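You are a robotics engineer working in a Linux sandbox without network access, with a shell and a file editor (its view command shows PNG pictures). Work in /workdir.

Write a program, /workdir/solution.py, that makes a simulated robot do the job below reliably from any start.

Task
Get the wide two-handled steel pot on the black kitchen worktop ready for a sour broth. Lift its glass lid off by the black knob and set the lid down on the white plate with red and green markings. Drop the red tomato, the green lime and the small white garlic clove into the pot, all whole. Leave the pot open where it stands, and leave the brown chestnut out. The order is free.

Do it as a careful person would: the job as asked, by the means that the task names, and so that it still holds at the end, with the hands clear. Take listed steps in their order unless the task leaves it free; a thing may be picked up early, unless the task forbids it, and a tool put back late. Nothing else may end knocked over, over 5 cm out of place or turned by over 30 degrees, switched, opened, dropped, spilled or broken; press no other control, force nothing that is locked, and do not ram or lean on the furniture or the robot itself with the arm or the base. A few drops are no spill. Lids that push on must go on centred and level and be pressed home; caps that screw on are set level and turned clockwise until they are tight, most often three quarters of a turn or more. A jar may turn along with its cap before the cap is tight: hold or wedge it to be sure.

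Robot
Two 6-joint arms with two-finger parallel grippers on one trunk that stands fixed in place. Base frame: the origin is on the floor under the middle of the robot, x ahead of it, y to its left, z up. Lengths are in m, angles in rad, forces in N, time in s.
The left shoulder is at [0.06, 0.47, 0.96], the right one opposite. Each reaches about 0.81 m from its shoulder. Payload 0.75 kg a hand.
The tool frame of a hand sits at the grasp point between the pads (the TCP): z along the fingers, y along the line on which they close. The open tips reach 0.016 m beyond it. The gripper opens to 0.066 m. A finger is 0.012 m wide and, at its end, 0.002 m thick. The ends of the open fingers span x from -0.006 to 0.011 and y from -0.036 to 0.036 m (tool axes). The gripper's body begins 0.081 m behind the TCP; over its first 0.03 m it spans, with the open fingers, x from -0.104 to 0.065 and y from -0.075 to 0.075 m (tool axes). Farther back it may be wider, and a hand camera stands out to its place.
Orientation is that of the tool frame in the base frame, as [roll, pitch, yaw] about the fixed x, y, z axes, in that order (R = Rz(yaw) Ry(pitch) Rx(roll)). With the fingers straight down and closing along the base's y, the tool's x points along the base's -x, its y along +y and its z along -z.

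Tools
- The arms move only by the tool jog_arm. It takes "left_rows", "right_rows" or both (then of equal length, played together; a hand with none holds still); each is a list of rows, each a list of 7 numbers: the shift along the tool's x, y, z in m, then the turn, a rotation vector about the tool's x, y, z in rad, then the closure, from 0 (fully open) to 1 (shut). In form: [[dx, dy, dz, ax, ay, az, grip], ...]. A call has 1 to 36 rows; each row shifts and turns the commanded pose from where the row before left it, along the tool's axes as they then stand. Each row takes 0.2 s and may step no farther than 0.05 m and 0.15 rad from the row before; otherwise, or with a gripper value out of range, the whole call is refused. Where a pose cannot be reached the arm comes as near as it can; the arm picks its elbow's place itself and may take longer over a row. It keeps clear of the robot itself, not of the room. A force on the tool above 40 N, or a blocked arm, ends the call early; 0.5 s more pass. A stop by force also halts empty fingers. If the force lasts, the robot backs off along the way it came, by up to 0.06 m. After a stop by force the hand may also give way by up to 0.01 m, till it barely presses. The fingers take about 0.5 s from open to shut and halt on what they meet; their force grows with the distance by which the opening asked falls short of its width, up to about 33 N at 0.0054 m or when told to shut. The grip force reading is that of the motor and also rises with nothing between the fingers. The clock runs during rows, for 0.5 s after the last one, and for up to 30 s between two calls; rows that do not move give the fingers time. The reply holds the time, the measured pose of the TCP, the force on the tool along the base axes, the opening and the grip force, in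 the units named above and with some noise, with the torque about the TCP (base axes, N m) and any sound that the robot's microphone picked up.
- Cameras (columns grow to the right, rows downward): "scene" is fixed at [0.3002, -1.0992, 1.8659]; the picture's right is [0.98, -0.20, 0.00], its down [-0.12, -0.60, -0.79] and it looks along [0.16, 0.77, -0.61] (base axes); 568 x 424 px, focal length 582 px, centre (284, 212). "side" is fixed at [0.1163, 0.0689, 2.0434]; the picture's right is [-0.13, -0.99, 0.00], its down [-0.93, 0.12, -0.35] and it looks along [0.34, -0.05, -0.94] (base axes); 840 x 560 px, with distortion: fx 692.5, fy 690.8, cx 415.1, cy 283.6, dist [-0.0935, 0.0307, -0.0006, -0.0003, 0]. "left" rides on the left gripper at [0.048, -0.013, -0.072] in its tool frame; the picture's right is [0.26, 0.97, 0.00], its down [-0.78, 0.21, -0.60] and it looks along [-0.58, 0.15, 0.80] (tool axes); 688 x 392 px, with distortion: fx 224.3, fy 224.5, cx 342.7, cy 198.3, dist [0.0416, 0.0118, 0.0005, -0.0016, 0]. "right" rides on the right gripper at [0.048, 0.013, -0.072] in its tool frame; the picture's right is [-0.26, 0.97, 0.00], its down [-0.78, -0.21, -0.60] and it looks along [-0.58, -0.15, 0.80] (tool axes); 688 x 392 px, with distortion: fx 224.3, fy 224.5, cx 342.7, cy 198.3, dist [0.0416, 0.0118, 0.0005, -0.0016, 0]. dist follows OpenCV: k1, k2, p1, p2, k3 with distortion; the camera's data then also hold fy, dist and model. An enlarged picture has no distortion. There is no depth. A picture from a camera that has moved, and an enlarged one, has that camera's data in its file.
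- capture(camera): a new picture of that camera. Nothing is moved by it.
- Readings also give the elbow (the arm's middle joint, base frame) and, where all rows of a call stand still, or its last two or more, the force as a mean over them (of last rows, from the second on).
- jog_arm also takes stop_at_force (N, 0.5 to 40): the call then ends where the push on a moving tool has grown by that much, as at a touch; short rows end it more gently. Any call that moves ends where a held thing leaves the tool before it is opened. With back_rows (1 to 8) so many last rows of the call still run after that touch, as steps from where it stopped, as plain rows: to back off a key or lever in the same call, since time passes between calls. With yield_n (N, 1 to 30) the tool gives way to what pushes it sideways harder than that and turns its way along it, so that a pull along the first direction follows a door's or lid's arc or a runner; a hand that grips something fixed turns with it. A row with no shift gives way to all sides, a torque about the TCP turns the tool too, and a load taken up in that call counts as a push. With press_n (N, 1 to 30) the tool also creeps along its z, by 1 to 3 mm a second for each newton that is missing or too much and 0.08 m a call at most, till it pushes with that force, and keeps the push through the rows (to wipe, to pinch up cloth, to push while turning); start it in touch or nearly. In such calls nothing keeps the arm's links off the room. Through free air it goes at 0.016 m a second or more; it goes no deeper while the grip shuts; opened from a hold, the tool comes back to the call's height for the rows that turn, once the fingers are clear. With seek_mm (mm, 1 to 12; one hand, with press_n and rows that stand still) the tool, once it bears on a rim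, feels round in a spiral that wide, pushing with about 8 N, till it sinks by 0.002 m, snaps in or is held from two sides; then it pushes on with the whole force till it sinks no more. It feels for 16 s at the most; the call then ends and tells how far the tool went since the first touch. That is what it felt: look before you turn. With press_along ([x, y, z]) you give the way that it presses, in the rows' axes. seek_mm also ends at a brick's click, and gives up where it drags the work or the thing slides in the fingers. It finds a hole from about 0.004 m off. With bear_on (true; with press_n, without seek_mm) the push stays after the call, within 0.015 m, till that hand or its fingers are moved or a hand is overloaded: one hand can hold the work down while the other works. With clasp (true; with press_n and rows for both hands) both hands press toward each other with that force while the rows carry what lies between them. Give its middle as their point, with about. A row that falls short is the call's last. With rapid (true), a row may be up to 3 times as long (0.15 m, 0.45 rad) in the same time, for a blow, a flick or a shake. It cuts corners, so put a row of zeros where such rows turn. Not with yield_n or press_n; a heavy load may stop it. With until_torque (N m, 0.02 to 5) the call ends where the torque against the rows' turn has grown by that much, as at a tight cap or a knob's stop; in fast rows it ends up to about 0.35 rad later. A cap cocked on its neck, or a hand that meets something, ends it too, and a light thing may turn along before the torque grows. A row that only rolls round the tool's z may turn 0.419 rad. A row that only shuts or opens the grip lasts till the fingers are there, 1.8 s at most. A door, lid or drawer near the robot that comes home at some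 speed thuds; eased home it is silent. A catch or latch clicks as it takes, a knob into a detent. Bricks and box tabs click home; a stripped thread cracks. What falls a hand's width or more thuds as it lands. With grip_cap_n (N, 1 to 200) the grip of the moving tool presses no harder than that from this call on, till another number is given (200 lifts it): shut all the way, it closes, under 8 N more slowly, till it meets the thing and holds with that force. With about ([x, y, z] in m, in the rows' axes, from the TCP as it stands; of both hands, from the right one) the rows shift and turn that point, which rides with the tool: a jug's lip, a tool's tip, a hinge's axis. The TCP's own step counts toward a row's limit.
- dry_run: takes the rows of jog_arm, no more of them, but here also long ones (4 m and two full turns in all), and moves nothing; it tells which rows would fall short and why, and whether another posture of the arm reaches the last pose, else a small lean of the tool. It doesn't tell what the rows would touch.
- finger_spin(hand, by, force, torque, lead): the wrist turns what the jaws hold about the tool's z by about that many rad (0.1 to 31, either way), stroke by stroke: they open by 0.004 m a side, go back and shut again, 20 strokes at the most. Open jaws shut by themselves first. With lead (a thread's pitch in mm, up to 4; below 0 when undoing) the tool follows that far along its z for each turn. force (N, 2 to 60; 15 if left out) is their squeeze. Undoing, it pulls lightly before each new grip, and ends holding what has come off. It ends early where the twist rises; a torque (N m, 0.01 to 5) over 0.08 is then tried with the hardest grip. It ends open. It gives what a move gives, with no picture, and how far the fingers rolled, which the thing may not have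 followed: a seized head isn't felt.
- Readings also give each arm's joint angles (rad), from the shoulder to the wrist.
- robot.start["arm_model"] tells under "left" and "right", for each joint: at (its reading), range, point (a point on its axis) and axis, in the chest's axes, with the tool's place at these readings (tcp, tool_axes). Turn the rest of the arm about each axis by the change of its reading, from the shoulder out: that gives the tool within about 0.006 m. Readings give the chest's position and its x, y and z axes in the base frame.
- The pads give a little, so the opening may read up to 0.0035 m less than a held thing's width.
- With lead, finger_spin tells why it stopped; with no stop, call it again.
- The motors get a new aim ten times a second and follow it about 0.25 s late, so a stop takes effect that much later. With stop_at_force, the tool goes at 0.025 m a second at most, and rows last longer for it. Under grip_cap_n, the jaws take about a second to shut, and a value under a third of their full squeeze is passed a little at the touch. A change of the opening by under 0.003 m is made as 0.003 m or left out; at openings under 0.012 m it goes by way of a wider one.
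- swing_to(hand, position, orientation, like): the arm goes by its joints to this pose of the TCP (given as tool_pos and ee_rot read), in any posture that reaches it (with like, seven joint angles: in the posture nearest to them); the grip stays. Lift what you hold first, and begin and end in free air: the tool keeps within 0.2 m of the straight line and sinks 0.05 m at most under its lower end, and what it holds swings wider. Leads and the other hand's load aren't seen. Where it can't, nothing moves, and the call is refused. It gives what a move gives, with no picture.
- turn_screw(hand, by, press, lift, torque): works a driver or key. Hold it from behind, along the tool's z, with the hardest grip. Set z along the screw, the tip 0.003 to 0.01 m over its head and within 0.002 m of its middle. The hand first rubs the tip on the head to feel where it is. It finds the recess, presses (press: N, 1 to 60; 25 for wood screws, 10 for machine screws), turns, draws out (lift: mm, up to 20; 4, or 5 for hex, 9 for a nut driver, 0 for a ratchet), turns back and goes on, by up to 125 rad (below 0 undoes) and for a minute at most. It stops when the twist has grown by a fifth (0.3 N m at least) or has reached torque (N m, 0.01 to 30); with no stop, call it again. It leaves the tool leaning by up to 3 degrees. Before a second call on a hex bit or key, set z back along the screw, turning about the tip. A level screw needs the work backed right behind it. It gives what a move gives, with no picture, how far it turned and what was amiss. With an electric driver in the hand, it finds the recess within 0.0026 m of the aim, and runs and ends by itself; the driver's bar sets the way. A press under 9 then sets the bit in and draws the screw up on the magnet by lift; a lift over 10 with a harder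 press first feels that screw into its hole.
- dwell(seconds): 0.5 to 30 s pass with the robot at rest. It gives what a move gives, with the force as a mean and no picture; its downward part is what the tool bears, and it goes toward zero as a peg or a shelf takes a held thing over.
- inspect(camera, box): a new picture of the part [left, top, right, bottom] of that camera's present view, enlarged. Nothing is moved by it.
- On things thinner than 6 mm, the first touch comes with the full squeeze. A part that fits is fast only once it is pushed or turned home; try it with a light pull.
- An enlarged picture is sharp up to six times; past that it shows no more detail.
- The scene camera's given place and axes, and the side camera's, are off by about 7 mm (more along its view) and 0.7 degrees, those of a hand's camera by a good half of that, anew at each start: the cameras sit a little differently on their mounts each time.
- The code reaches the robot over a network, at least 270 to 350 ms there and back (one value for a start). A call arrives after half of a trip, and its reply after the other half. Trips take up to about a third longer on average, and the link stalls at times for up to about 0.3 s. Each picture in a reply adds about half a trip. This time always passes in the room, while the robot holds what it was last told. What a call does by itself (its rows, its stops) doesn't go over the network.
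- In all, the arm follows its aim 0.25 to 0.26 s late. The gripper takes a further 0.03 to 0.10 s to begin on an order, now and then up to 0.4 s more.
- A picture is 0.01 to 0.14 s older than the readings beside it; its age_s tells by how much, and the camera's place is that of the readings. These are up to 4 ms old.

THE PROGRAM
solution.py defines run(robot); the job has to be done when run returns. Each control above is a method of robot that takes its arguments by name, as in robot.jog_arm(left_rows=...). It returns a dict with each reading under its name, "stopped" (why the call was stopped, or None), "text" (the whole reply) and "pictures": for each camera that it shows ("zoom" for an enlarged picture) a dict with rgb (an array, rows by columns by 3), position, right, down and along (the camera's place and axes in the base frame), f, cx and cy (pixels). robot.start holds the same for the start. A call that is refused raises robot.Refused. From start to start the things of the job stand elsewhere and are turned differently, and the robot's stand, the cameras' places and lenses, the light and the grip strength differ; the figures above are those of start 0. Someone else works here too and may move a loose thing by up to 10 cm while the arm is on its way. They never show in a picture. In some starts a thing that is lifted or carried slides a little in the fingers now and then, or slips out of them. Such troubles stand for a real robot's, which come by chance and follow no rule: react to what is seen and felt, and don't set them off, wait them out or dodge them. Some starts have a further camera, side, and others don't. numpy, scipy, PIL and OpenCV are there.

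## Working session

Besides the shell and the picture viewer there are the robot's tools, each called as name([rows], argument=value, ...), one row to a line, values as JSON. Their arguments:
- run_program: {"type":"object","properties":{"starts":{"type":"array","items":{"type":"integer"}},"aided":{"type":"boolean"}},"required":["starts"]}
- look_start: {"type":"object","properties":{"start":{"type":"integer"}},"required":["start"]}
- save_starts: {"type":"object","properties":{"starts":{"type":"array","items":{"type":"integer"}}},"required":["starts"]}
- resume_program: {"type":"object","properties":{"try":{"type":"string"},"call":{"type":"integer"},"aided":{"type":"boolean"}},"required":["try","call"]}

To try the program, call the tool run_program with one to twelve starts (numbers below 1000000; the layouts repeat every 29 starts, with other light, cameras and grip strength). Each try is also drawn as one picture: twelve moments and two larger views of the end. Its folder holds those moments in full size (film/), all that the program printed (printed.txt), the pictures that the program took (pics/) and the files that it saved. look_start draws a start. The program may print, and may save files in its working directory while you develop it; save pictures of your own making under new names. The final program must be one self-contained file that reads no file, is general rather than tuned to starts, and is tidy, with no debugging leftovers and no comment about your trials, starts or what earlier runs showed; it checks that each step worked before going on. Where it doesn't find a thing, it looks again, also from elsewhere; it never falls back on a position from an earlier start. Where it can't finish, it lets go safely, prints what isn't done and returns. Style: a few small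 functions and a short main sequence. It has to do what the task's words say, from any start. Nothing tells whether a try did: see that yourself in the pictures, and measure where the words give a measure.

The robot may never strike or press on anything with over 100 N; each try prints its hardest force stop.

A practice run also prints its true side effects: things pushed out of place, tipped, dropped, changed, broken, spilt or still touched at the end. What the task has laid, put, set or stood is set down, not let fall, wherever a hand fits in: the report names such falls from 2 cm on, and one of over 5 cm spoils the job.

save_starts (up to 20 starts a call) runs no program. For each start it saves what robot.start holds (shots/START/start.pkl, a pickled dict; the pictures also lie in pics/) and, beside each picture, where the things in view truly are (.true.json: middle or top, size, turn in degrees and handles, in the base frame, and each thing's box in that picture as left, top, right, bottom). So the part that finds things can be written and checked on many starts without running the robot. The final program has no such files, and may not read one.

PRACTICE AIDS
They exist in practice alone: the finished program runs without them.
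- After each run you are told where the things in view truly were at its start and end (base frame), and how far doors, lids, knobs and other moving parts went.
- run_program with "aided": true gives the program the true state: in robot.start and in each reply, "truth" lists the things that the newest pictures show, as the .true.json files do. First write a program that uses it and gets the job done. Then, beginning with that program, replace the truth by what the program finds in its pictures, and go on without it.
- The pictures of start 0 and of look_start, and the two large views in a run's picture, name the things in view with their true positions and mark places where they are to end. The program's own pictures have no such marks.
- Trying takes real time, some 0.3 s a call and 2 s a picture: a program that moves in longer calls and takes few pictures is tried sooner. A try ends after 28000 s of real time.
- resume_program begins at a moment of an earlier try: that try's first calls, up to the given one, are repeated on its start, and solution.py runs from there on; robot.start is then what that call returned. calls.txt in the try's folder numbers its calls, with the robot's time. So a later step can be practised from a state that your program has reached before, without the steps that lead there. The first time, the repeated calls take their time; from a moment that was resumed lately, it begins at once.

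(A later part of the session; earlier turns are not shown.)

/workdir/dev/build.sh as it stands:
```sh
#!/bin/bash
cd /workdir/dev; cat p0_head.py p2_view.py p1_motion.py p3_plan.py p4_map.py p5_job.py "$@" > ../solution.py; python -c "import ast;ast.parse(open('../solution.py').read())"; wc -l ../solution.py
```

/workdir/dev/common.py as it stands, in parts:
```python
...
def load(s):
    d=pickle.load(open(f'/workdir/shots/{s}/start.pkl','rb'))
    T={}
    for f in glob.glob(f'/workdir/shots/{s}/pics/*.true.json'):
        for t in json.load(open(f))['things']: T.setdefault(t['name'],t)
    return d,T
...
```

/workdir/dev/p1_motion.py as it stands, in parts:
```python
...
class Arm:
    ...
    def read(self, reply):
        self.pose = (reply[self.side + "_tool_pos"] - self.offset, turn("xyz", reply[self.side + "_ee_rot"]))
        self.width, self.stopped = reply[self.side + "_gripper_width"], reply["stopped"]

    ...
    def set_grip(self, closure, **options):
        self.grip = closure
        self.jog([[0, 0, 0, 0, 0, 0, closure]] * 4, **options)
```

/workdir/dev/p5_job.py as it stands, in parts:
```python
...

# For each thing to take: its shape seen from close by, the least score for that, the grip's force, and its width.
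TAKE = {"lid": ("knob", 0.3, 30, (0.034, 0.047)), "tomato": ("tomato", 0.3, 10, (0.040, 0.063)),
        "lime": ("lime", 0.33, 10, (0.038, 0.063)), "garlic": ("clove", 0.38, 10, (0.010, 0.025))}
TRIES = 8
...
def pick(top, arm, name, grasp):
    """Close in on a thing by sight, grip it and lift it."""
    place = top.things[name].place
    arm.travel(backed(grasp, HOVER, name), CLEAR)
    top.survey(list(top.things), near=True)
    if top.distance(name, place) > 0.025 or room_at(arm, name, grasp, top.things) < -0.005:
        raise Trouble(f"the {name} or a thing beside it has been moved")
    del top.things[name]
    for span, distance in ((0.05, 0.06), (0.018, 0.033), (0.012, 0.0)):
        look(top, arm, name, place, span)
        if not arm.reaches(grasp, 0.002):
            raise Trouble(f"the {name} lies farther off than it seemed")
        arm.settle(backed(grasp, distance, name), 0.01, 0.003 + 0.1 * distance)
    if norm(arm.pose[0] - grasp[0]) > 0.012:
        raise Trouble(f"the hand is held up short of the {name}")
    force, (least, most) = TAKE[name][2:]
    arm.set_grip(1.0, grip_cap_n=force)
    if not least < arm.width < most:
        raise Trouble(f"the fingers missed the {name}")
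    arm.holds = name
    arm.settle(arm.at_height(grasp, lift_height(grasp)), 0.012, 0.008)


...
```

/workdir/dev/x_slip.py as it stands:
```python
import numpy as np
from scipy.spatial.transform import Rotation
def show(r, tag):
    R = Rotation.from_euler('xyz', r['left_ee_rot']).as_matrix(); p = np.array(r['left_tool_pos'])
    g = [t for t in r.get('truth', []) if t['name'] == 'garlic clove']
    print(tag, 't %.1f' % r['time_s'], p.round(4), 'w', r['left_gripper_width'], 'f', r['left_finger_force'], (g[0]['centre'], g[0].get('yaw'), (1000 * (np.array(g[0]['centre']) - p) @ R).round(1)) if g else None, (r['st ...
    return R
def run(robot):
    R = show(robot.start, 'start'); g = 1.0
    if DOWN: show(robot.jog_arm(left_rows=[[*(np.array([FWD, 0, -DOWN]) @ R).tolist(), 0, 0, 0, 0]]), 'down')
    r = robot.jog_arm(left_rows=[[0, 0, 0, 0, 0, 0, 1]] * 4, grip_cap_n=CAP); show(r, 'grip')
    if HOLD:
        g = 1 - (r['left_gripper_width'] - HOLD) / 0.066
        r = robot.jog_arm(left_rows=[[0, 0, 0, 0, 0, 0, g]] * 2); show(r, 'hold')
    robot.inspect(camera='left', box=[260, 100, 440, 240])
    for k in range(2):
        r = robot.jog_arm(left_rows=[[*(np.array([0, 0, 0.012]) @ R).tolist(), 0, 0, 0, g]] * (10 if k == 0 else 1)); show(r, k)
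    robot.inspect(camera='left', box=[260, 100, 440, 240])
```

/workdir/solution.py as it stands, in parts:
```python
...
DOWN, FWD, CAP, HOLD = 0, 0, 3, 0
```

```bash
cd /workdir/dev; cat > t_slide.py <<'E'
import pickle,sys,glob,numpy as np
from scipy.spatial.transform import Rotation
for run in sorted(sum([glob.glob('/workdir/runs/%s_*'%a) for a in sys.argv[1:]],[])):
    try: L=pickle.load(open(run+'/log.pkl','rb'))
    except Exception: continue
    for side in ('left','right'):
        seq=[]
        for e in L+[None]:
            held=e is not None and e.get(side+'_gripper_width',1)<0.062 and e[side+'_finger_force']>2 if (e is None or side+'_gripper_width' in e) else None
            if held is None: continue
            if held:
                p=np.array(e[side+'_tool_pos']); R=Rotation.from_euler('xyz',e[side+'_ee_rot']).as_matrix()
                ts=[t for t in e.get('truth') or [] if t['name'] in('tomato','lime','garlic clove','steel pot lid')]
                if ts:
                    t=min(ts,key=lambda t:np.linalg.norm(np.array(t['centre'])-p))
                    seq.append((e['n'],t['name'],1000*(np.array(t['centre'])-p)@R,1000*e[side+'_gripper_width'],e[side+'_finger_force']))
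            elif seq:
                d=np.array([s[2] for s in seq]); w=np.array([s[3] for s in seq])
                step=np.linalg.norm(np.diff(d[:,[0,2]],axis=0),axis=1) if len(d)>1 else np.zeros(1)
                if step.max()>5 or np.ptp(w)>0.8 or '-v' in sys.argv:
                    k=step.argmax(); print(run[-16:],side[0],seq[0][1][-6:],'call',seq[k][0],'at',d[k].round(),'->',d[min(k+1,len(d)-1)].round(),'w',w.round(1)[[0,k,min(k+1,len(d)-1),-1]],'f',seq[0][4])
                seq=[]
E
python t_slide.py 008 009 010 011 012 013 014 015
```

```text
/runs/010_start0 l tomato call 53 at [ 1. -4. -5.] -> [-5. -4. -5.] w [51.4 51.4 51.4 51.4] f 8.1
/runs/010_start0 l lime call 74 at [-3.  0. -4.] -> [-8. -3. -8.] w [44.8 44.8 44.8 44.8] f 8.9
/runs/010_start0 l  clove call 95 at [-2. -1.  7.] -> [-8. -5.  6.] w [16.3 16.3 16.3 16.3] f 8.5
/runs/010_start3 l lime call 81 at [15. 18. 23.] -> [1. 9. 6.] w [50.8 50.8 50.8 50.8] f 8.4
/runs/010_start3 r lime call 104 at [-1. -3.  5.] -> [ 2. -2.  2.] w [48.5 48.5 46.9 46.9] f 7.9
runs/011_start22 r ot lid call 20 at [26. -5. 16.] -> [25. -0. 14.] w [41.3 41.3 40.3 40.3] f 33.1
runs/011_start22 r tomato call 111 at [22. -6. 13.] -> [23. -4. 14.] w [50.8 50.8 49.7 49.7] f 8.5
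runs/011_start25 r ot lid call 25 at [29.  3. 17.] -> [21.  4. 17.] w [42.1 42.  42.  41.8] f 32.0
runs/012_start18 r ot lid call 26 at [ 22. -12.  10.] -> [ 16. -11.   6.] w [41.8 41.7 41.7 41.7] f 22.2
runs/012_start24 r lime call 150 at [ 2. -2.  4.] -> [-2. -2. -1.] w [52.8 52.6 52.6 52.6] f 7.8
runs/012_start26 l lime call 81 at [ 1. -7.  6.] -> [-0. -8.  3.] w [43.4 43.4 42.6 42.1] f 8.7
runs/013_start15 l lime call 80 at [-2. -3. -5.] -> [-2. -3. -6.] w [43.6 43.2 42.6 42.6] f 8.3
runs/013_start53 l lime call 117 at [ 9.  1. -6.] -> [ 8.  0. -9.] w [41.8 41.8 40.5 40.5] f 8.4
runs/014_start30 r ot lid call 21 at [17. 14. 11.] -> [25.  4. 11.] w [41.9 41.9 41.9 41.4] f 30.1
runs/014_start32 l lime call 68 at [10.  3. -9.] -> [11.  8. -5.] w [41.2 40.3 40.3 40.3] f 8.7
runs/014_start33 l lime call 70 at [ 0.  2. -7.] -> [-4.  3. -9.] w [46.4 46.  43.7 43.7] f 8.7
runs/014_start33 r ot lid call 21 at [16.  5. 10.] -> [21. -3.  9.] w [42.6 42.6 42.6 42.2] f 33.0
runs/014_start36 l lime call 87 at [ -3. -12. -14.] -> [ -3. -24.  -3.] w [45.3 44.2 44.1 44.1] f 8.4
runs/014_start39 l  clove call 98 at [ 6. -0. 13.] -> [12. -2. 14.] w [16.3 16.3 16.3 16.3] f 8.9
runs/014_start40 l lime call 74 at [  2.   5. -14.] -> [ 5.  6. -8.] w [41.2 41.2 41.2 40.7] f 8.0
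runs/014_start42 l lime call 66 at [5. 3. 1.] -> [ 2. 13. -4.] w [45.7 45.7 45.7 45.7] f 9.4
runs/014_start45 l tomato call 43 at [ 3. -3.  1.] -> [ 4. -4. -2.] w [51.2 50.9 49.9 49.9] f 7.7
runs/014_start47 r ot lid call 24 at [ 25. -13.  12.] -> [ 18. -11.   8.] w [42.  41.1 41.1 41. ] f 20.2
ns/015_start1001 l lime call 70 at [-1. -4. -2.] -> [ 0. -4. -4.] w [44.2 44.2 43.2 43.2] f 8.2
/015_start123456 l lime call 68 at [ 7.  2. -5.] -> [ 9. 10.  0.] w [41.6 41.6 41.6 41.6] f 8.2
ns/015_start2002 r ot lid call 20 at [15. 14. 13.] -> [23.  4. 14.] w [42.6 42.6 42.6 42.6] f 19.9
/015_start234567 l lime call 68 at [ 0. -4. -5.] -> [-0. -4. -7.] w [43.9 43.9 42.5 42.5] f 8.1
/015_start345678 l lime call 66 at [  4.   4. -12.] -> [  6.   1. -16.] w [41.1 41.1 40.1 40.1] f 8.8
/015_start345678 r ot lid call 21 at [14.  9.  6.] -> [20. -0.  6.] w [41.5 41.5 41.5 41.4] f 33.2
s/015_start40004 l lime call 77 at [7. 4. 2.] -> [ 3. 13. -3.] w [44.1 44.1 44.1 44.1] f 9.0
s/015_start40004 r ot lid call 20 at [ 25. -11.  12.] -> [20. -8. 10.] w [40.6 40.6 40.6 40.6] f 22.2
s/015_start50005 r ot lid call 20 at [ 29. -11.  15.] -> [23. -4. 15.] w [40.8 40.8 40.4 40.4] f 33.0
/015_start700007 l lime call 101 at [ 5. -6. -7.] -> [  3. -13.  -5.] w [49.1 47.6 47.6 47.6] f 8.2
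/015_start800008 r ot lid call 20 at [22. 12. 15.] -> [28. 12. 17.] w [40.5 40.5 40.5 40.5] f 25.0
/015_start800008 r lime call 87 at [-4.  8. -7.] -> [-0.  4. -2.] w [49.2 49.2 49.2 49.2] f 9.3
/015_start900009 l lime call 45 at [-5.  7.  4.] -> [10. 14.  3.] w [42.5 42.1 42.1 42.1] f 8.4
/015_start900009 l tomato call 68 at [14. 10. 11.] -> [19. 13.  4.] w [51.9 51.9 50.3 50.3] f 8.2
/015_start900009 l  clove call 89 at [12.  5. 16.] -> [ -90. -357.  176.] w [16. 16.  0.  0.] f 8.2
```

```bash
cd /workdir; python - <<'E'
s=open('dev/x_slip.py').read()
s=s.replace("""        g = 1 - (r['left_gripper_width'] - HOLD) / 0.066
        r = robot.jog_arm(left_rows=[[0, 0, 0, 0, 0, 0, g]] * 2); show(r, 'hold')""","""        r = robot.jog_arm(left_rows=[[0, 0, 0, 0, 0, 0, g]] * 2, grip_cap_n=HOLD); show(r, 'hold')""")
open('dev/x_slip.py','w').write(s)
E
(cat dev/x_slip.py; echo "DOWN, FWD, CAP, HOLD = 0, 0, 10, 3") > solution.py
```

```text
(no output)
```

resume_program(try="015_start900009", call=88, aided=true)

```text
start 900009: the program ran to its end; ended at 230 s after 6 calls; force stops 0; side effects: garlic clove is still touched; picture: runs/018_start900009/film.png
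truly, at the start (base frame, m): steel pot lid middle [0.585, -0.073, 1.028], turned -90.0 degrees; breakfast plate middle [0.602, -0.298, 0.931], turned 1.0 degrees; tomato middle [0.663, 0.107, 0.944], turned 36.0 degrees; steel pot middle [0.585, -0.073, 0.962], turned 0.0 degrees; lime middle [0.562, 0.184, 0.943], turned -142.0 degrees; garlic clove middle [0.53, 0.334, 0.931], turned -165.0 degrees
truly, at the end (base frame, m): steel pot lid middle [0.604, -0.297, 0.966], turned -90.0 degrees; breakfast plate middle [0.602, -0.298, 0.931], turned 1.0 degrees; tomato middle [0.574, -0.121, 0.948], turned -95.0 degrees; steel pot middle [0.584, -0.073, 0.962], turned 0.0 degrees; lime middle [0.594, -0.056, 0.947], turned 138.0 degrees; garlic clove middle [0.532, 0.333, 1.044], turned -165.0 degrees; chestnut middle [0.698, 0.208, 0.929], turned -90.0 degrees; dishwasher start button middle [0.509, 0.177, 0.806], slid to -0.0 (shut 0.0, open 0.002); kettle switch middle [0.819, 0.39, 0.958], turned to 0.0 degrees (shut 0.0, open 14.0); kettle middle [0.859, 0.477, 1.043], turned -115.0 degrees; kettle base middle [0.87, 0.5, 0.931], turned -115.0 degrees
truly, parts that move: dishwasher start button slides from 0 (shut) to 2 (open) mm: -0 at the start, -0 to -0 on the way, -0 at the end; kettle switch turns from 0 (shut) to 14 (open) degrees: 0 at the start, 0 to 0 on the way, 0 at the end
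start t 218.8 [0.5287 0.3291 0.9502] w 0.0659 f 0.1 ([0.53, 0.334, 0.931], -165.0, array([10.4,  5.2, 16.1])) 
grip t 223.2 [0.5307 0.3289 0.9504] w 0.016 f 9.1 ([0.531, 0.334, 0.931], -165.0, array([11.5,  5.1, 15.7])) 
hold t 224.5 [0.5305 0.3287 0.9503] w 0.0164 f 3.1 ([0.53, 0.334, 0.931], -165.0, array([12.1,  5.1, 15.1])) 
0 t 227.9 [0.5323 0.3274 1.0508] w 0.0164 f 3.0 ([0.532, 0.333, 1.031], -165.0, array([11.7,  5.4, 16.1])) 
1 t 229.0 [0.5327 0.3272 1.062 ] w 0.0164 f 3.2 ([0.532, 0.333, 1.043], -165.0, array([11.6,  5.5, 15.1]))
```

```bash
cd /workdir/dev; python - <<'E'
s=open('p5_job.py').read()
s=s.replace('''# For each thing to take: its shape seen from close by, the least score for that, the grip's force, and its width.
TAKE = {"lid": ("knob", 0.3, 30, (0.034, 0.047)), "tomato": ("tomato", 0.3, 10, (0.040, 0.063)),
        "lime": ("lime", 0.33, 10, (0.038, 0.063)), "garlic": ("clove", 0.38, 10, (0.010, 0.025))}''','''# For each thing to take: its shape seen from close by, the least score for that, the force that holds it,
# and its width. The foods are held lightly, since a hard squeeze shoots a round thing away when it slips.
TAKE = {"lid": ("knob", 0.3, 30, (0.034, 0.047)), "tomato": ("tomato", 0.3, 4, (0.040, 0.063)),
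        "lime": ("lime", 0.33, 4, (0.038, 0.063)), "garlic": ("clove", 0.38, 3, (0.010, 0.025))}''')
s=s.replace('''    arm.set_grip(1.0, grip_cap_n=force)
''','''    for cap in (max(force, 10), force):
        arm.set_grip(1.0, grip_cap_n=cap)
''')
open('p5_job.py','w').write(s)
E
./build.sh rec.py
```

```text
804 ../solution.py
```

run_program(starts=[900009,33,45,700007,234567,53,24,111,222,333,444,555], aided=true)

```text
start 900009: the program ran to its end; ended at 207 s after 105 calls; force stops 0; side effects: none; picture: runs/019_start900009/film.png
truly, at the start (base frame, m): steel pot lid middle [0.585, -0.073, 1.028], turned -90.0 degrees; breakfast plate middle [0.602, -0.298, 0.931], turned 1.0 degrees; tomato middle [0.663, 0.107, 0.944], turned 36.0 degrees; steel pot middle [0.585, -0.073, 0.962], turned 0.0 degrees; lime middle [0.562, 0.184, 0.943], turned -142.0 degrees; garlic clove middle [0.53, 0.334, 0.931], turned -165.0 degrees
truly, at the end (base frame, m): steel pot lid middle [0.604, -0.296, 0.966], turned -90.0 degrees; breakfast plate middle [0.602, -0.298, 0.931], turned 1.0 degrees; tomato middle [0.547, -0.083, 0.951], turned -18.0 degrees; steel pot middle [0.585, -0.073, 0.962], turned 0.0 degrees; lime middle [0.595, -0.058, 0.947], turned 147.0 degrees; garlic clove middle [0.613, 0.002, 0.931], turned 107.0 degrees; dishwasher program dial middle [0.5, 0.459, 0.812], turned to 0.0 degrees (shut 0.0, open 240.0)
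truly, parts that move: dishwasher program dial turns from 0 (shut) to 240 (open) degrees: 0 at the start, 0 to 0 on the way, 0 at the end; dishwasher power button slides from 0 (shut) to 2 (open) mm: -0 at the start, -0 to -0 on the way, -0 at the end; kitchen top drawer slides from 0 (shut) to 410 (open) mm: 0 at the start, 0 to 0 on the way, 0 at the end; kettle switch turns from 0 (shut) to 14 (open) degrees: 0 at the start, 0 to 0 on the way, 0 at the end; dishwasher start button slides from 0 (shut) to 2 (open) mm: -0 at the start, -0 to -0 on the way, -0 at the end
liR liL toL gaL calls 105 pictures 46 time 205.8 side

start 33: the program ran to its end; ended at 307 s after 152 calls; force stops 0; side effects: none; picture: runs/019_start33/film.png
truly, at the start (base frame, m): steel pot lid middle [0.664, -0.172, 1.028], turned -84.0 degrees; breakfast plate middle [0.599, -0.418, 0.931], turned -100.0 degrees; tomato middle [0.529, -0.001, 0.944], turned -134.0 degrees; steel pot middle [0.664, -0.172, 0.962], turned 6.0 degrees; lime middle [0.64, 0.159, 0.943], turned -96.0 degrees; garlic clove middle [0.679, 0.363, 0.931], turned 55.0 degrees; dishwasher power button middle [0.509, 0.422, 0.806], slid to -0.0 (shut 0.0, open 0.002); dishwasher program dial middle [0.5, 0.359, 0.812], turned to 0.0 degrees (shut 0.0, open 240.0)
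truly, at the end (base frame, m): steel pot lid middle [0.598, -0.426, 0.966], turned -85.0 degrees; breakfast plate middle [0.599, -0.418, 0.931], turned -99.0 degrees; tomato middle [0.71, -0.144, 0.948], turned 45.0 degrees; steel pot middle [0.664, -0.172, 0.962], turned 6.0 degrees; lime middle [0.633, -0.196, 0.947], turned -102.0 degrees; garlic clove middle [0.678, -0.156, 0.931], turned -101.0 degrees; gas hob front left knob middle [0.605, 0.725, 0.94], turned to 0.0 degrees (shut 0.0, open 160.0)
truly, parts that move: dishwasher power button slides from 0 (shut) to 2 (open) mm: -0 at the start, -0 to -0 on the way, -0 at the end; dishwasher program dial turns from 0 (shut) to 240 (open) degrees: 0 at the start, 0 to 0 on the way, 0 at the end; gas hob front left knob turns from 0 (shut) to 160 (open) degrees: 0 at the start, 0 to 0 on the way, 0 at the end; kitchen top drawer slides from 0 (shut) to 410 (open) mm: 0 at the start, 0 to 0 on the way, 0 at the end; dishwasher start button slides from 0 (shut) to 2 (open) mm: -0 at the start, -0 to -0 on the way, -0 at the end; kettle switch turns from 0 (shut) to 14 (open) degrees: 0 at the start, 0 to 0 on the way, 0 at the end; gas hob back left knob turns from 0 (shut) to 160 (open) degrees: 0 at the start, 0 to 0 on the way, 0 at the end; gas hob back right knob turns from 0 (shut) to 160 (open) degrees: 0 at the start, 0 to 0 on the way, 0 at the end
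liR toR liL liR gaL gaR calls 152 pictures 60 time 305.4 side

start 45: the program ran to its end; ended at 229 s after 116 calls; force stops 0; side effects: none; picture: runs/019_start45/film.png
truly, at the start (base frame, m): steel pot lid middle [0.585, -0.028, 1.028], turned -90.0 degrees; breakfast plate middle [0.599, -0.296, 0.931], turned -45.0 degrees; tomato middle [0.549, 0.166, 0.944], turned -146.0 degrees; steel pot middle [0.585, -0.028, 0.962], turned 0.0 degrees; lime middle [0.56, 0.322, 0.943], turned -90.0 degrees; garlic clove middle [0.644, 0.36, 0.931], turned -15.0 degrees
truly, at the end (base frame, m): steel pot lid middle [0.601, -0.299, 0.966], turned -92.0 degrees; breakfast plate middle [0.599, -0.296, 0.931], turned -45.0 degrees; tomato middle [0.57, -0.021, 0.948], turned -159.0 degrees; steel pot middle [0.585, -0.028, 0.962], turned 0.0 degrees; lime middle [0.596, 0.027, 0.947], turned -59.0 degrees; garlic clove middle [0.54, -0.05, 0.934], turned -64.0 degrees
truly, parts that move: kitchen top drawer slides from 0 (shut) to 410 (open) mm: 0 at the start, 0 to 0 on the way, 0 at the end; kettle switch turns from 0 (shut) to 14 (open) degrees: 0 at the start, 0 to 0 on the way, 0 at the end; gas hob front left knob turns from 0 (shut) to 160 (open) degrees: 0 at the start, 0 to 0 on the way, 0 at the end; gas hob back left knob turns from 0 (shut) to 160 (open) degrees: 0 at the start, 0 to 0 on the way, 0 at the end
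Trouble: the garlic is not where it was seen
liR toL liL gaL gaL calls 116 pictures 53 time 228.0 side

start 700007: the program ran to its end; ended at 220 s after 115 calls; force stops 0; side effects: none; picture: runs/019_start700007/film.png
truly, at the start (base frame, m): steel pot lid middle [0.613, -0.092, 1.028], turned 81.0 degrees; breakfast plate middle [0.59, -0.345, 0.931], turned -90.0 degrees; tomato middle [0.546, 0.13, 0.944], turned 3.0 degrees; steel pot middle [0.613, -0.092, 0.962], turned 171.0 degrees; lime middle [0.642, 0.113, 0.943], turned 106.0 degrees; garlic clove middle [0.577, 0.244, 0.931], turned -109.0 degrees
truly, at the end (base frame, m): steel pot lid middle [0.593, -0.352, 0.966], turned 81.0 degrees; breakfast plate middle [0.589, -0.346, 0.931], turned -89.0 degrees; tomato middle [0.637, -0.123, 0.95], turned 71.0 degrees; steel pot middle [0.613, -0.092, 0.962], turned 171.0 degrees; lime middle [0.585, -0.066, 0.947], turned 62.0 degrees; garlic clove middle [0.552, -0.057, 0.931], turned -180.0 degrees; dishwasher program dial middle [0.5, 0.459, 0.812], turned to 0.0 degrees (shut 0.0, open 240.0)
truly, parts that move: dishwasher program dial turns from 0 (shut) to 240 (open) degrees: 0 at the start, 0 to 0 on the way, 0 at the end; kitchen top drawer slides from 0 (shut) to 410 (open) mm: 0 at the start, 0 to 0 on the way, 0 at the end; kettle switch turns from 0 (shut) to 14 (open) degrees: 0 at the start, 0 to 0 on the way, 0 at the end
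Trouble: the garlic is not where it was seen
liR toL gaL gaL liL calls 115 pictures 53 time 218.7 side

start 234567: the program ran to its end; ended at 318 s after 146 calls; force stops 0; side effects: none; picture: runs/019_start234567/film.png
truly, at the start (base frame, m): steel pot lid middle [0.662, -0.104, 1.028], turned 85.0 degrees; breakfast plate middle [0.607, -0.326, 0.931], turned -178.0 degrees; tomato middle [0.511, 0.098, 0.944], turned -110.0 degrees; steel pot middle [0.662, -0.104, 0.962], turned 175.0 degrees; lime middle [0.629, 0.16, 0.943], turned -180.0 degrees; garlic clove middle [0.512, 0.372, 0.931], turned -86.0 degrees; dishwasher power button middle [0.509, 0.421, 0.806], slid to -0.0 (shut 0.0, open 0.002); dishwasher program dial middle [0.5, 0.359, 0.812], turned to 0.0 degrees (shut 0.0, open 240.0)
truly, at the end (base frame, m): steel pot lid middle [0.601, -0.327, 0.966], turned 85.0 degrees; breakfast plate middle [0.607, -0.326, 0.931], turned -178.0 degrees; tomato middle [0.608, -0.139, 0.952], turned -103.0 degrees; steel pot middle [0.662, -0.104, 0.962], turned 175.0 degrees; lime middle [0.626, -0.078, 0.947], turned 153.0 degrees; garlic clove middle [0.643, -0.143, 0.934], turned -116.0 degrees; dishwasher power button middle [0.509, 0.421, 0.806], slid to -0.0 (shut 0.0, open 0.002); dishwasher program dial middle [0.5, 0.359, 0.812], turned to 0.0 degrees (shut 0.0, open 240.0); gas hob front left knob middle [0.605, 0.725, 0.94], turned to 0.0 degrees (shut 0.0, open 160.0)
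truly, parts that move: dishwasher power button slides from 0 (shut) to 2 (open) mm: -0 at the start, -0 to -0 on the way, -0 at the end; dishwasher program dial turns from 0 (shut) to 240 (open) degrees: 0 at the start, 0 to 0 on the way, 0 at the end; gas hob front left knob turns from 0 (shut) to 160 (open) degrees: 0 at the start, 0 to 0 on the way, 0 at the end; kitchen top drawer slides from 0 (shut) to 410 (open) mm: 0 at the start, 0 to 0 on the way, 0 at the end; kettle switch turns from 0 (shut) to 14 (open) degrees: 0 at the start, 0 to 0 on the way, 0 at the end; gas hob back left knob turns from 0 (shut) to 160 (open) degrees: 0 at the start, 0 to 0 on the way, 0 at the end
liR toR liL liR gaL gaR calls 146 pictures 60 time 316.2 side

start 53: the program ran to its end; ended at 444 s after 180 calls; force stops 0; side effects: none; picture: runs/019_start53/film.png
truly, at the start (base frame, m): steel pot lid middle [0.656, -0.126, 1.028], turned 3.0 degrees; breakfast plate middle [0.665, -0.417, 0.931], turned 155.0 degrees; tomato middle [0.673, 0.111, 0.944], turned 34.0 degrees; steel pot middle [0.656, -0.126, 0.962], turned 93.0 degrees; lime middle [0.61, 0.217, 0.943], turned -90.0 degrees; garlic clove middle [0.655, 0.374, 0.931], turned 141.0 degrees
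truly, at the end (base frame, m): steel pot lid middle [0.664, -0.428, 0.966], turned 0.0 degrees; breakfast plate middle [0.665, -0.417, 0.931], turned 155.0 degrees; tomato middle [0.678, -0.069, 0.95], turned -76.0 degrees; steel pot middle [0.656, -0.126, 0.962], turned 92.0 degrees; lime middle [0.628, -0.161, 0.947], turned -39.0 degrees; garlic clove middle [0.71, -0.157, 0.931], turned 44.0 degrees; gas hob front left knob middle [0.655, 0.675, 0.94], turned to 0.0 degrees (shut 0.0, open 160.0); dishwasher power button middle [0.559, 0.372, 0.806], slid to -0.0 (shut 0.0, open 0.002); dishwasher program dial middle [0.55, 0.309, 0.812], turned to 0.0 degrees (shut 0.0, open 240.0)
truly, parts that move: gas hob front left knob turns from 0 (shut) to 160 (open) degrees: 0 at the start, 0 to 0 on the way, 0 at the end; dishwasher power button slides from 0 (shut) to 2 (open) mm: -0 at the start, -0 to -0 on the way, -0 at the end; dishwasher program dial turns from 0 (shut) to 240 (open) degrees: 0 at the start, 0 to 0 on the way, 0 at the end; kitchen top drawer slides from 0 (shut) to 410 (open) mm: 0 at the start, 0 to 0 on the way, 0 at the end; kettle switch turns from 0 (shut) to 14 (open) degrees: 0 at the start, 0 to 0 on the way, 0 at the end; gas hob back left knob turns from 0 (shut) to 160 (open) degrees: 0 at the start, 0 to 0 on the way, 0 at the end; oven temperature dial turns from 0 (shut) to 260 (open) degrees: 0 at the start, 0 to 0 on the way, 0 at the end; gas hob back right knob turns from 0 (shut) to 160 (open) degrees: 0 at the start, 0 to 0 on the way, 0 at the end
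Trouble: the tomato is not where it was seen
liR toL liL liR toL toR gaL gaR calls 180 pictures 73 time 442.3 side

start 24: the program ran to its end; ended at 400 s after 181 calls; force stops 0; side effects: none; picture: runs/019_start24/film.png
truly, at the start (base frame, m): steel pot lid middle [0.656, -0.126, 1.028], turned 3.0 degrees; breakfast plate middle [0.665, -0.417, 0.931], turned 155.0 degrees; tomato middle [0.673, 0.111, 0.944], turned 34.0 degrees; steel pot middle [0.656, -0.126, 0.962], turned 93.0 degrees; lime middle [0.61, 0.217, 0.943], turned -90.0 degrees; garlic clove middle [0.655, 0.374, 0.931], turned 141.0 degrees
truly, at the end (base frame, m): steel pot lid middle [0.664, -0.426, 0.966], turned 0.0 degrees; breakfast plate middle [0.665, -0.417, 0.931], turned 155.0 degrees; tomato middle [0.603, -0.161, 0.952], turned -125.0 degrees; steel pot middle [0.656, -0.126, 0.962], turned 92.0 degrees; lime middle [0.663, -0.083, 0.946], turned 14.0 degrees; garlic clove middle [0.652, -0.17, 0.931], turned -66.0 degrees; gas hob front left knob middle [0.655, 0.675, 0.94], turned to 0.0 degrees (shut 0.0, open 160.0); dishwasher power button middle [0.559, 0.372, 0.806], slid to -0.0 (shut 0.0, open 0.002); dishwasher program dial middle [0.55, 0.309, 0.812], turned to 0.0 degrees (shut 0.0, open 240.0)
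truly, parts that move: gas hob front left knob turns from 0 (shut) to 160 (open) degrees: 0 at the start, 0 to 0 on the way, 0 at the end; dishwasher power button slides from 0 (shut) to 2 (open) mm: -0 at the start, -0 to -0 on the way, -0 at the end; dishwasher program dial turns from 0 (shut) to 240 (open) degrees: 0 at the start, 0 to 0 on the way, 0 at the end; dishwasher start button slides from 0 (shut) to 2 (open) mm: -0 at the start, -0 to -0 on the way, -0 at the end; kitchen top drawer slides from 0 (shut) to 410 (open) mm: 0 at the start, 0 to 0 on the way, 0 at the end; kettle switch turns from 0 (shut) to 14 (open) degrees: 0 at the start, 0 to 0 on the way, 0 at the end; gas hob back left knob turns from 0 (shut) to 160 (open) degrees: 0 at the start, 0 to 0 on the way, 0 at the end; oven temperature dial turns from 0 (shut) to 260 (open) degrees: 0 at the start, 0 to 0 on the way, 0 at the end
Trouble: the lid lies farther off than it seemed
liR liR toL toR gaL gaR liL liR calls 181 pictures 72 time 399.3 side

start 111: the program ran to its end; ended at 421 s after 179 calls; force stops 0; side effects: none; picture: runs/019_start111/film.png
truly, at the start (base frame, m): steel pot lid middle [0.656, -0.126, 1.028], turned 3.0 degrees; breakfast plate middle [0.665, -0.417, 0.931], turned 155.0 degrees; tomato middle [0.673, 0.111, 0.944], turned 34.0 degrees; steel pot middle [0.656, -0.126, 0.962], turned 93.0 degrees; lime middle [0.61, 0.217, 0.943], turned -90.0 degrees; garlic clove middle [0.655, 0.374, 0.931], turned 141.0 degrees; dishwasher power button middle [0.559, 0.372, 0.806], slid to -0.0 (shut 0.0, open 0.002)
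truly, at the end (base frame, m): steel pot lid middle [0.668, -0.422, 0.966], turned 0.0 degrees; breakfast plate middle [0.665, -0.417, 0.931], turned 155.0 degrees; tomato middle [0.68, -0.067, 0.952], turned 173.0 degrees; steel pot middle [0.656, -0.126, 0.962], turned 93.0 degrees; lime middle [0.64, -0.149, 0.947], turned -38.0 degrees; garlic clove middle [0.584, -0.167, 0.932], turned 82.0 degrees; gas hob front left knob middle [0.655, 0.675, 0.94], turned to 0.0 degrees (shut 0.0, open 160.0); dishwasher program dial middle [0.55, 0.309, 0.812], turned to 0.0 degrees (shut 0.0, open 240.0)
truly, parts that move: dishwasher power button slides from 0 (shut) to 2 (open) mm: -0 at the start, -0 to -0 on the way, -0 at the end; gas hob front left knob turns from 0 (shut) to 160 (open) degrees: 0 at the start, 0 to 0 on the way, 0 at the end; dishwasher program dial turns from 0 (shut) to 240 (open) degrees: 0 at the start, 0 to 0 on the way, 0 at the end; kitchen top drawer slides from 0 (shut) to 410 (open) mm: 0 at the start, 0 to 0 on the way, 0 at the end; kettle switch turns from 0 (shut) to 14 (open) degrees: 0 at the start, 0 to 0 on the way, 0 at the end; gas hob back left knob turns from 0 (shut) to 160 (open) degrees: 0 at the start, 0 to 0 on the way, 0 at the end; gas hob back right knob turns from 0 (shut) to 160 (open) degrees: 0 at the start, 0 to 0 on the way, 0 at the end
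Trouble: the tomato is not where it was seen
liR toL liL liR toL toR gaL gaR calls 179 pictures 73 time 420.2 side

start 222: the program ran to its end; ended at 232 s after 113 calls; force stops 0; side effects: none; picture: runs/019_start222/film.png
truly, at the start (base frame, m): steel pot lid middle [0.602, 0.02, 1.028], turned 115.0 degrees; breakfast plate middle [0.578, -0.272, 0.931], turned -15.0 degrees; tomato middle [0.577, 0.227, 0.944], turned 164.0 degrees; steel pot middle [0.602, 0.02, 0.962], turned -155.0 degrees; lime middle [0.56, 0.33, 0.943], turned -90.0 degrees; garlic clove middle [0.645, 0.462, 0.931], turned -160.0 degrees; dishwasher start button middle [0.509, 0.177, 0.806], slid to -0.0 (shut 0.0, open 0.002)
truly, at the end (base frame, m): steel pot lid middle [0.582, -0.273, 0.966], turned 115.0 degrees; breakfast plate middle [0.578, -0.272, 0.931], turned -15.0 degrees; tomato middle [0.648, -0.019, 0.948], turned -48.0 degrees; steel pot middle [0.602, 0.02, 0.962], turned -155.0 degrees; lime middle [0.639, 0.054, 0.947], turned -90.0 degrees; garlic clove middle [0.603, 0.005, 0.935], turned -160.0 degrees; dishwasher program dial middle [0.5, 0.459, 0.812], turned to 0.0 degrees (shut 0.0, open 240.0)
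truly, parts that move: dishwasher start button slides from 0 (shut) to 2 (open) mm: -0 at the start, -0 to -0 on the way, -0 at the end; dishwasher program dial turns from 0 (shut) to 240 (open) degrees: 0 at the start, 0 to 0 on the way, 0 at the end; kitchen top drawer slides from 0 (shut) to 410 (open) mm: 0 at the start, 0 to 0 on the way, 0 at the end; kettle switch turns from 0 (shut) to 14 (open) degrees: 0 at the start, 0 to 0 on the way, 0 at the end; gas hob front left knob turns from 0 (shut) to 160 (open) degrees: 0 at the start, 0 to 0 on the way, 0 at the end; gas hob back left knob turns from 0 (shut) to 160 (open) degrees: 0 at the start, 0 to 0 on the way, 0 at the end; gas hob back right knob turns from 0 (shut) to 160 (open) degrees: 0 at the start, 0 to 0 on the way, 0 at the end
Trouble: the garlic is not where it was seen
liR toL liL gaL gaL calls 113 pictures 52 time 230.4 side

start 333: the program ran to its end; ended at 309 s after 147 calls; force stops 0; side effects: none; picture: runs/019_start333/film.png
truly, at the start (base frame, m): steel pot lid middle [0.637, -0.166, 1.028], turned 88.0 degrees; breakfast plate middle [0.576, -0.408, 0.931], turned -80.0 degrees; tomato middle [0.538, -0.005, 0.944], turned -7.0 degrees; steel pot middle [0.637, -0.166, 0.962], turned 178.0 degrees; lime middle [0.588, 0.077, 0.943], turned -21.0 degrees; garlic clove middle [0.582, 0.407, 0.931], turned -138.0 degrees; gas hob front left knob middle [0.605, 0.625, 0.94], turned to 0.0 degrees (shut 0.0, open 160.0)
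truly, at the end (base frame, m): steel pot lid middle [0.578, -0.408, 0.966], turned 89.0 degrees; breakfast plate middle [0.576, -0.411, 0.931], turned -77.0 degrees; tomato middle [0.629, -0.167, 0.948], turned 8.0 degrees; steel pot middle [0.637, -0.166, 0.962], turned 178.0 degrees; lime middle [0.587, -0.209, 0.946], turned -43.0 degrees; garlic clove middle [0.664, -0.121, 0.934], turned 142.0 degrees; gas hob front left knob middle [0.605, 0.625, 0.94], turned to 0.0 degrees (shut 0.0, open 160.0); dishwasher power button middle [0.509, 0.322, 0.806], slid to -0.0 (shut 0.0, open 0.002); dishwasher program dial middle [0.5, 0.259, 0.812], turned to 0.0 degrees (shut 0.0, open 240.0); oven temperature dial middle [0.507, 0.68, 0.808], turned to 0.0 degrees (shut 0.0, open 260.0)
truly, parts that move: gas hob front left knob turns from 0 (shut) to 160 (open) degrees: 0 at the start, 0 to 0 on the way, 0 at the end; dishwasher power button slides from 0 (shut) to 2 (open) mm: -0 at the start, -0 to -0 on the way, -0 at the end; dishwasher program dial turns from 0 (shut) to 240 (open) degrees: 0 at the start, 0 to 0 on the way, 0 at the end; oven temperature dial turns from 0 (shut) to 260 (open) degrees: 0 at the start, 0 to 0 on the way, 0 at the end; dishwasher start button slides from 0 (shut) to 2 (open) mm: -0 at the start, -0 to -0 on the way, -0 at the end; kitchen top drawer slides from 0 (shut) to 410 (open) mm: 0 at the start, 0 to 0 on the way, 0 at the end; kettle switch turns from 0 (shut) to 14 (open) degrees: 0 at the start, 0 to 0 on the way, 0 at the end; gas hob back left knob turns from 0 (shut) to 160 (open) degrees: 0 at the start, 0 to 0 on the way, 0 at the end
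liR toR liL liR gaL gaR calls 147 pictures 60 time 307.4 side

start 444: the program ran to its end; ended at 206 s after 104 calls; force stops 0; side effects: none; picture: runs/019_start444/film.png
truly, at the start (base frame, m): steel pot lid middle [0.607, -0.09, 1.028], turned -87.0 degrees; breakfast plate middle [0.59, -0.31, 0.931], turned -90.0 degrees; tomato middle [0.627, 0.155, 0.944], turned 162.0 degrees; steel pot middle [0.607, -0.09, 0.962], turned 3.0 degrees; lime middle [0.626, 0.317, 0.943], turned 100.0 degrees; garlic clove middle [0.502, 0.323, 0.931], turned -10.0 degrees; dishwasher start button middle [0.509, 0.227, 0.806], slid to -0.0 (shut 0.0, open 0.002)
truly, at the end (base frame, m): steel pot lid middle [0.594, -0.304, 0.966], turned -86.0 degrees; breakfast plate middle [0.59, -0.31, 0.931], turned -90.0 degrees; tomato middle [0.567, -0.047, 0.952], turned 177.0 degrees; steel pot middle [0.607, -0.09, 0.962], turned 3.0 degrees; lime middle [0.554, -0.113, 0.946], turned 161.0 degrees; garlic clove middle [0.597, -0.033, 0.931], turned 120.0 degrees
truly, parts that move: dishwasher start button slides from 0 (shut) to 2 (open) mm: -0 at the start, -0 to -0 on the way, -0 at the end; kitchen top drawer slides from 0 (shut) to 410 (open) mm: 0 at the start, 0 to 0 on the way, 0 at the end; kettle switch turns from 0 (shut) to 14 (open) degrees: 0 at the start, 0 to 0 on the way, 0 at the end; dishwasher program dial turns from 0 (shut) to 240 (open) degrees: 0 at the start, 0 to 0 on the way, 0 at the end; dishwasher power button slides from 0 (shut) to 2 (open) mm: -0 at the start, -0 to -0 on the way, -0 at the end
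liR toL gaL liL calls 104 pictures 46 time 204.9 side

start 555: the program ran to its end; ended at 387 s after 179 calls; force stops 0; side effects: none; picture: runs/019_start555/film.png
truly, at the start (base frame, m): steel pot lid middle [0.664, -0.172, 1.028], turned -84.0 degrees; breakfast plate middle [0.599, -0.418, 0.931], turned -100.0 degrees; tomato middle [0.529, -0.001, 0.944], turned -134.0 degrees; steel pot middle [0.664, -0.172, 0.962], turned 6.0 degrees; lime middle [0.64, 0.159, 0.943], turned -96.0 degrees; garlic clove middle [0.679, 0.363, 0.931], turned 55.0 degrees; dishwasher power button middle [0.509, 0.422, 0.806], slid to -0.0 (shut 0.0, open 0.002); dishwasher program dial middle [0.5, 0.359, 0.812], turned to 0.0 degrees (shut 0.0, open 240.0)
truly, at the end (base frame, m): steel pot lid middle [0.598, -0.431, 0.966], turned -86.0 degrees; breakfast plate middle [0.599, -0.418, 0.931], turned -100.0 degrees; tomato middle [0.714, -0.15, 0.948], turned 13.0 degrees; steel pot middle [0.664, -0.172, 0.962], turned 6.0 degrees; lime middle [0.672, -0.19, 0.947], turned -106.0 degrees; garlic clove middle [0.643, -0.17, 0.931], turned -17.0 degrees; dishwasher program dial middle [0.5, 0.359, 0.812], turned to 0.0 degrees (shut 0.0, open 240.0); gas hob front left knob middle [0.605, 0.725, 0.94], turned to 0.0 degrees (shut 0.0, open 160.0)
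truly, parts that move: dishwasher power button slides from 0 (shut) to 2 (open) mm: -0 at the start, -0 to -0 on the way, -0 at the end; dishwasher program dial turns from 0 (shut) to 240 (open) degrees: 0 at the start, 0 to 0 on the way, 0 at the end; gas hob front left knob turns from 0 (shut) to 160 (open) degrees: 0 at the start, 0 to 0 on the way, 0 at the end; kitchen top drawer slides from 0 (shut) to 410 (open) mm: 0 at the start, 0 to 0 on the way, 0 at the end; dishwasher start button slides from 0 (shut) to 2 (open) mm: -0 at the start, -0 to -0 on the way, -0 at the end; kettle switch turns from 0 (shut) to 14 (open) degrees: 0 at the start, 0 to 0 on the way, 0 at the end; gas hob back left knob turns from 0 (shut) to 160 (open) degrees: 0 at the start, 0 to 0 on the way, 0 at the end; gas hob back right knob turns from 0 (shut) to 160 (open) degrees: 0 at the start, 0 to 0 on the way, 0 at the end
Trouble: the garlic is not where it was seen
Trouble: the fingers missed the garlic
liR toR liL liR gaL gaL gaR gaR calls 179 pictures 73 time 386.1 side
```

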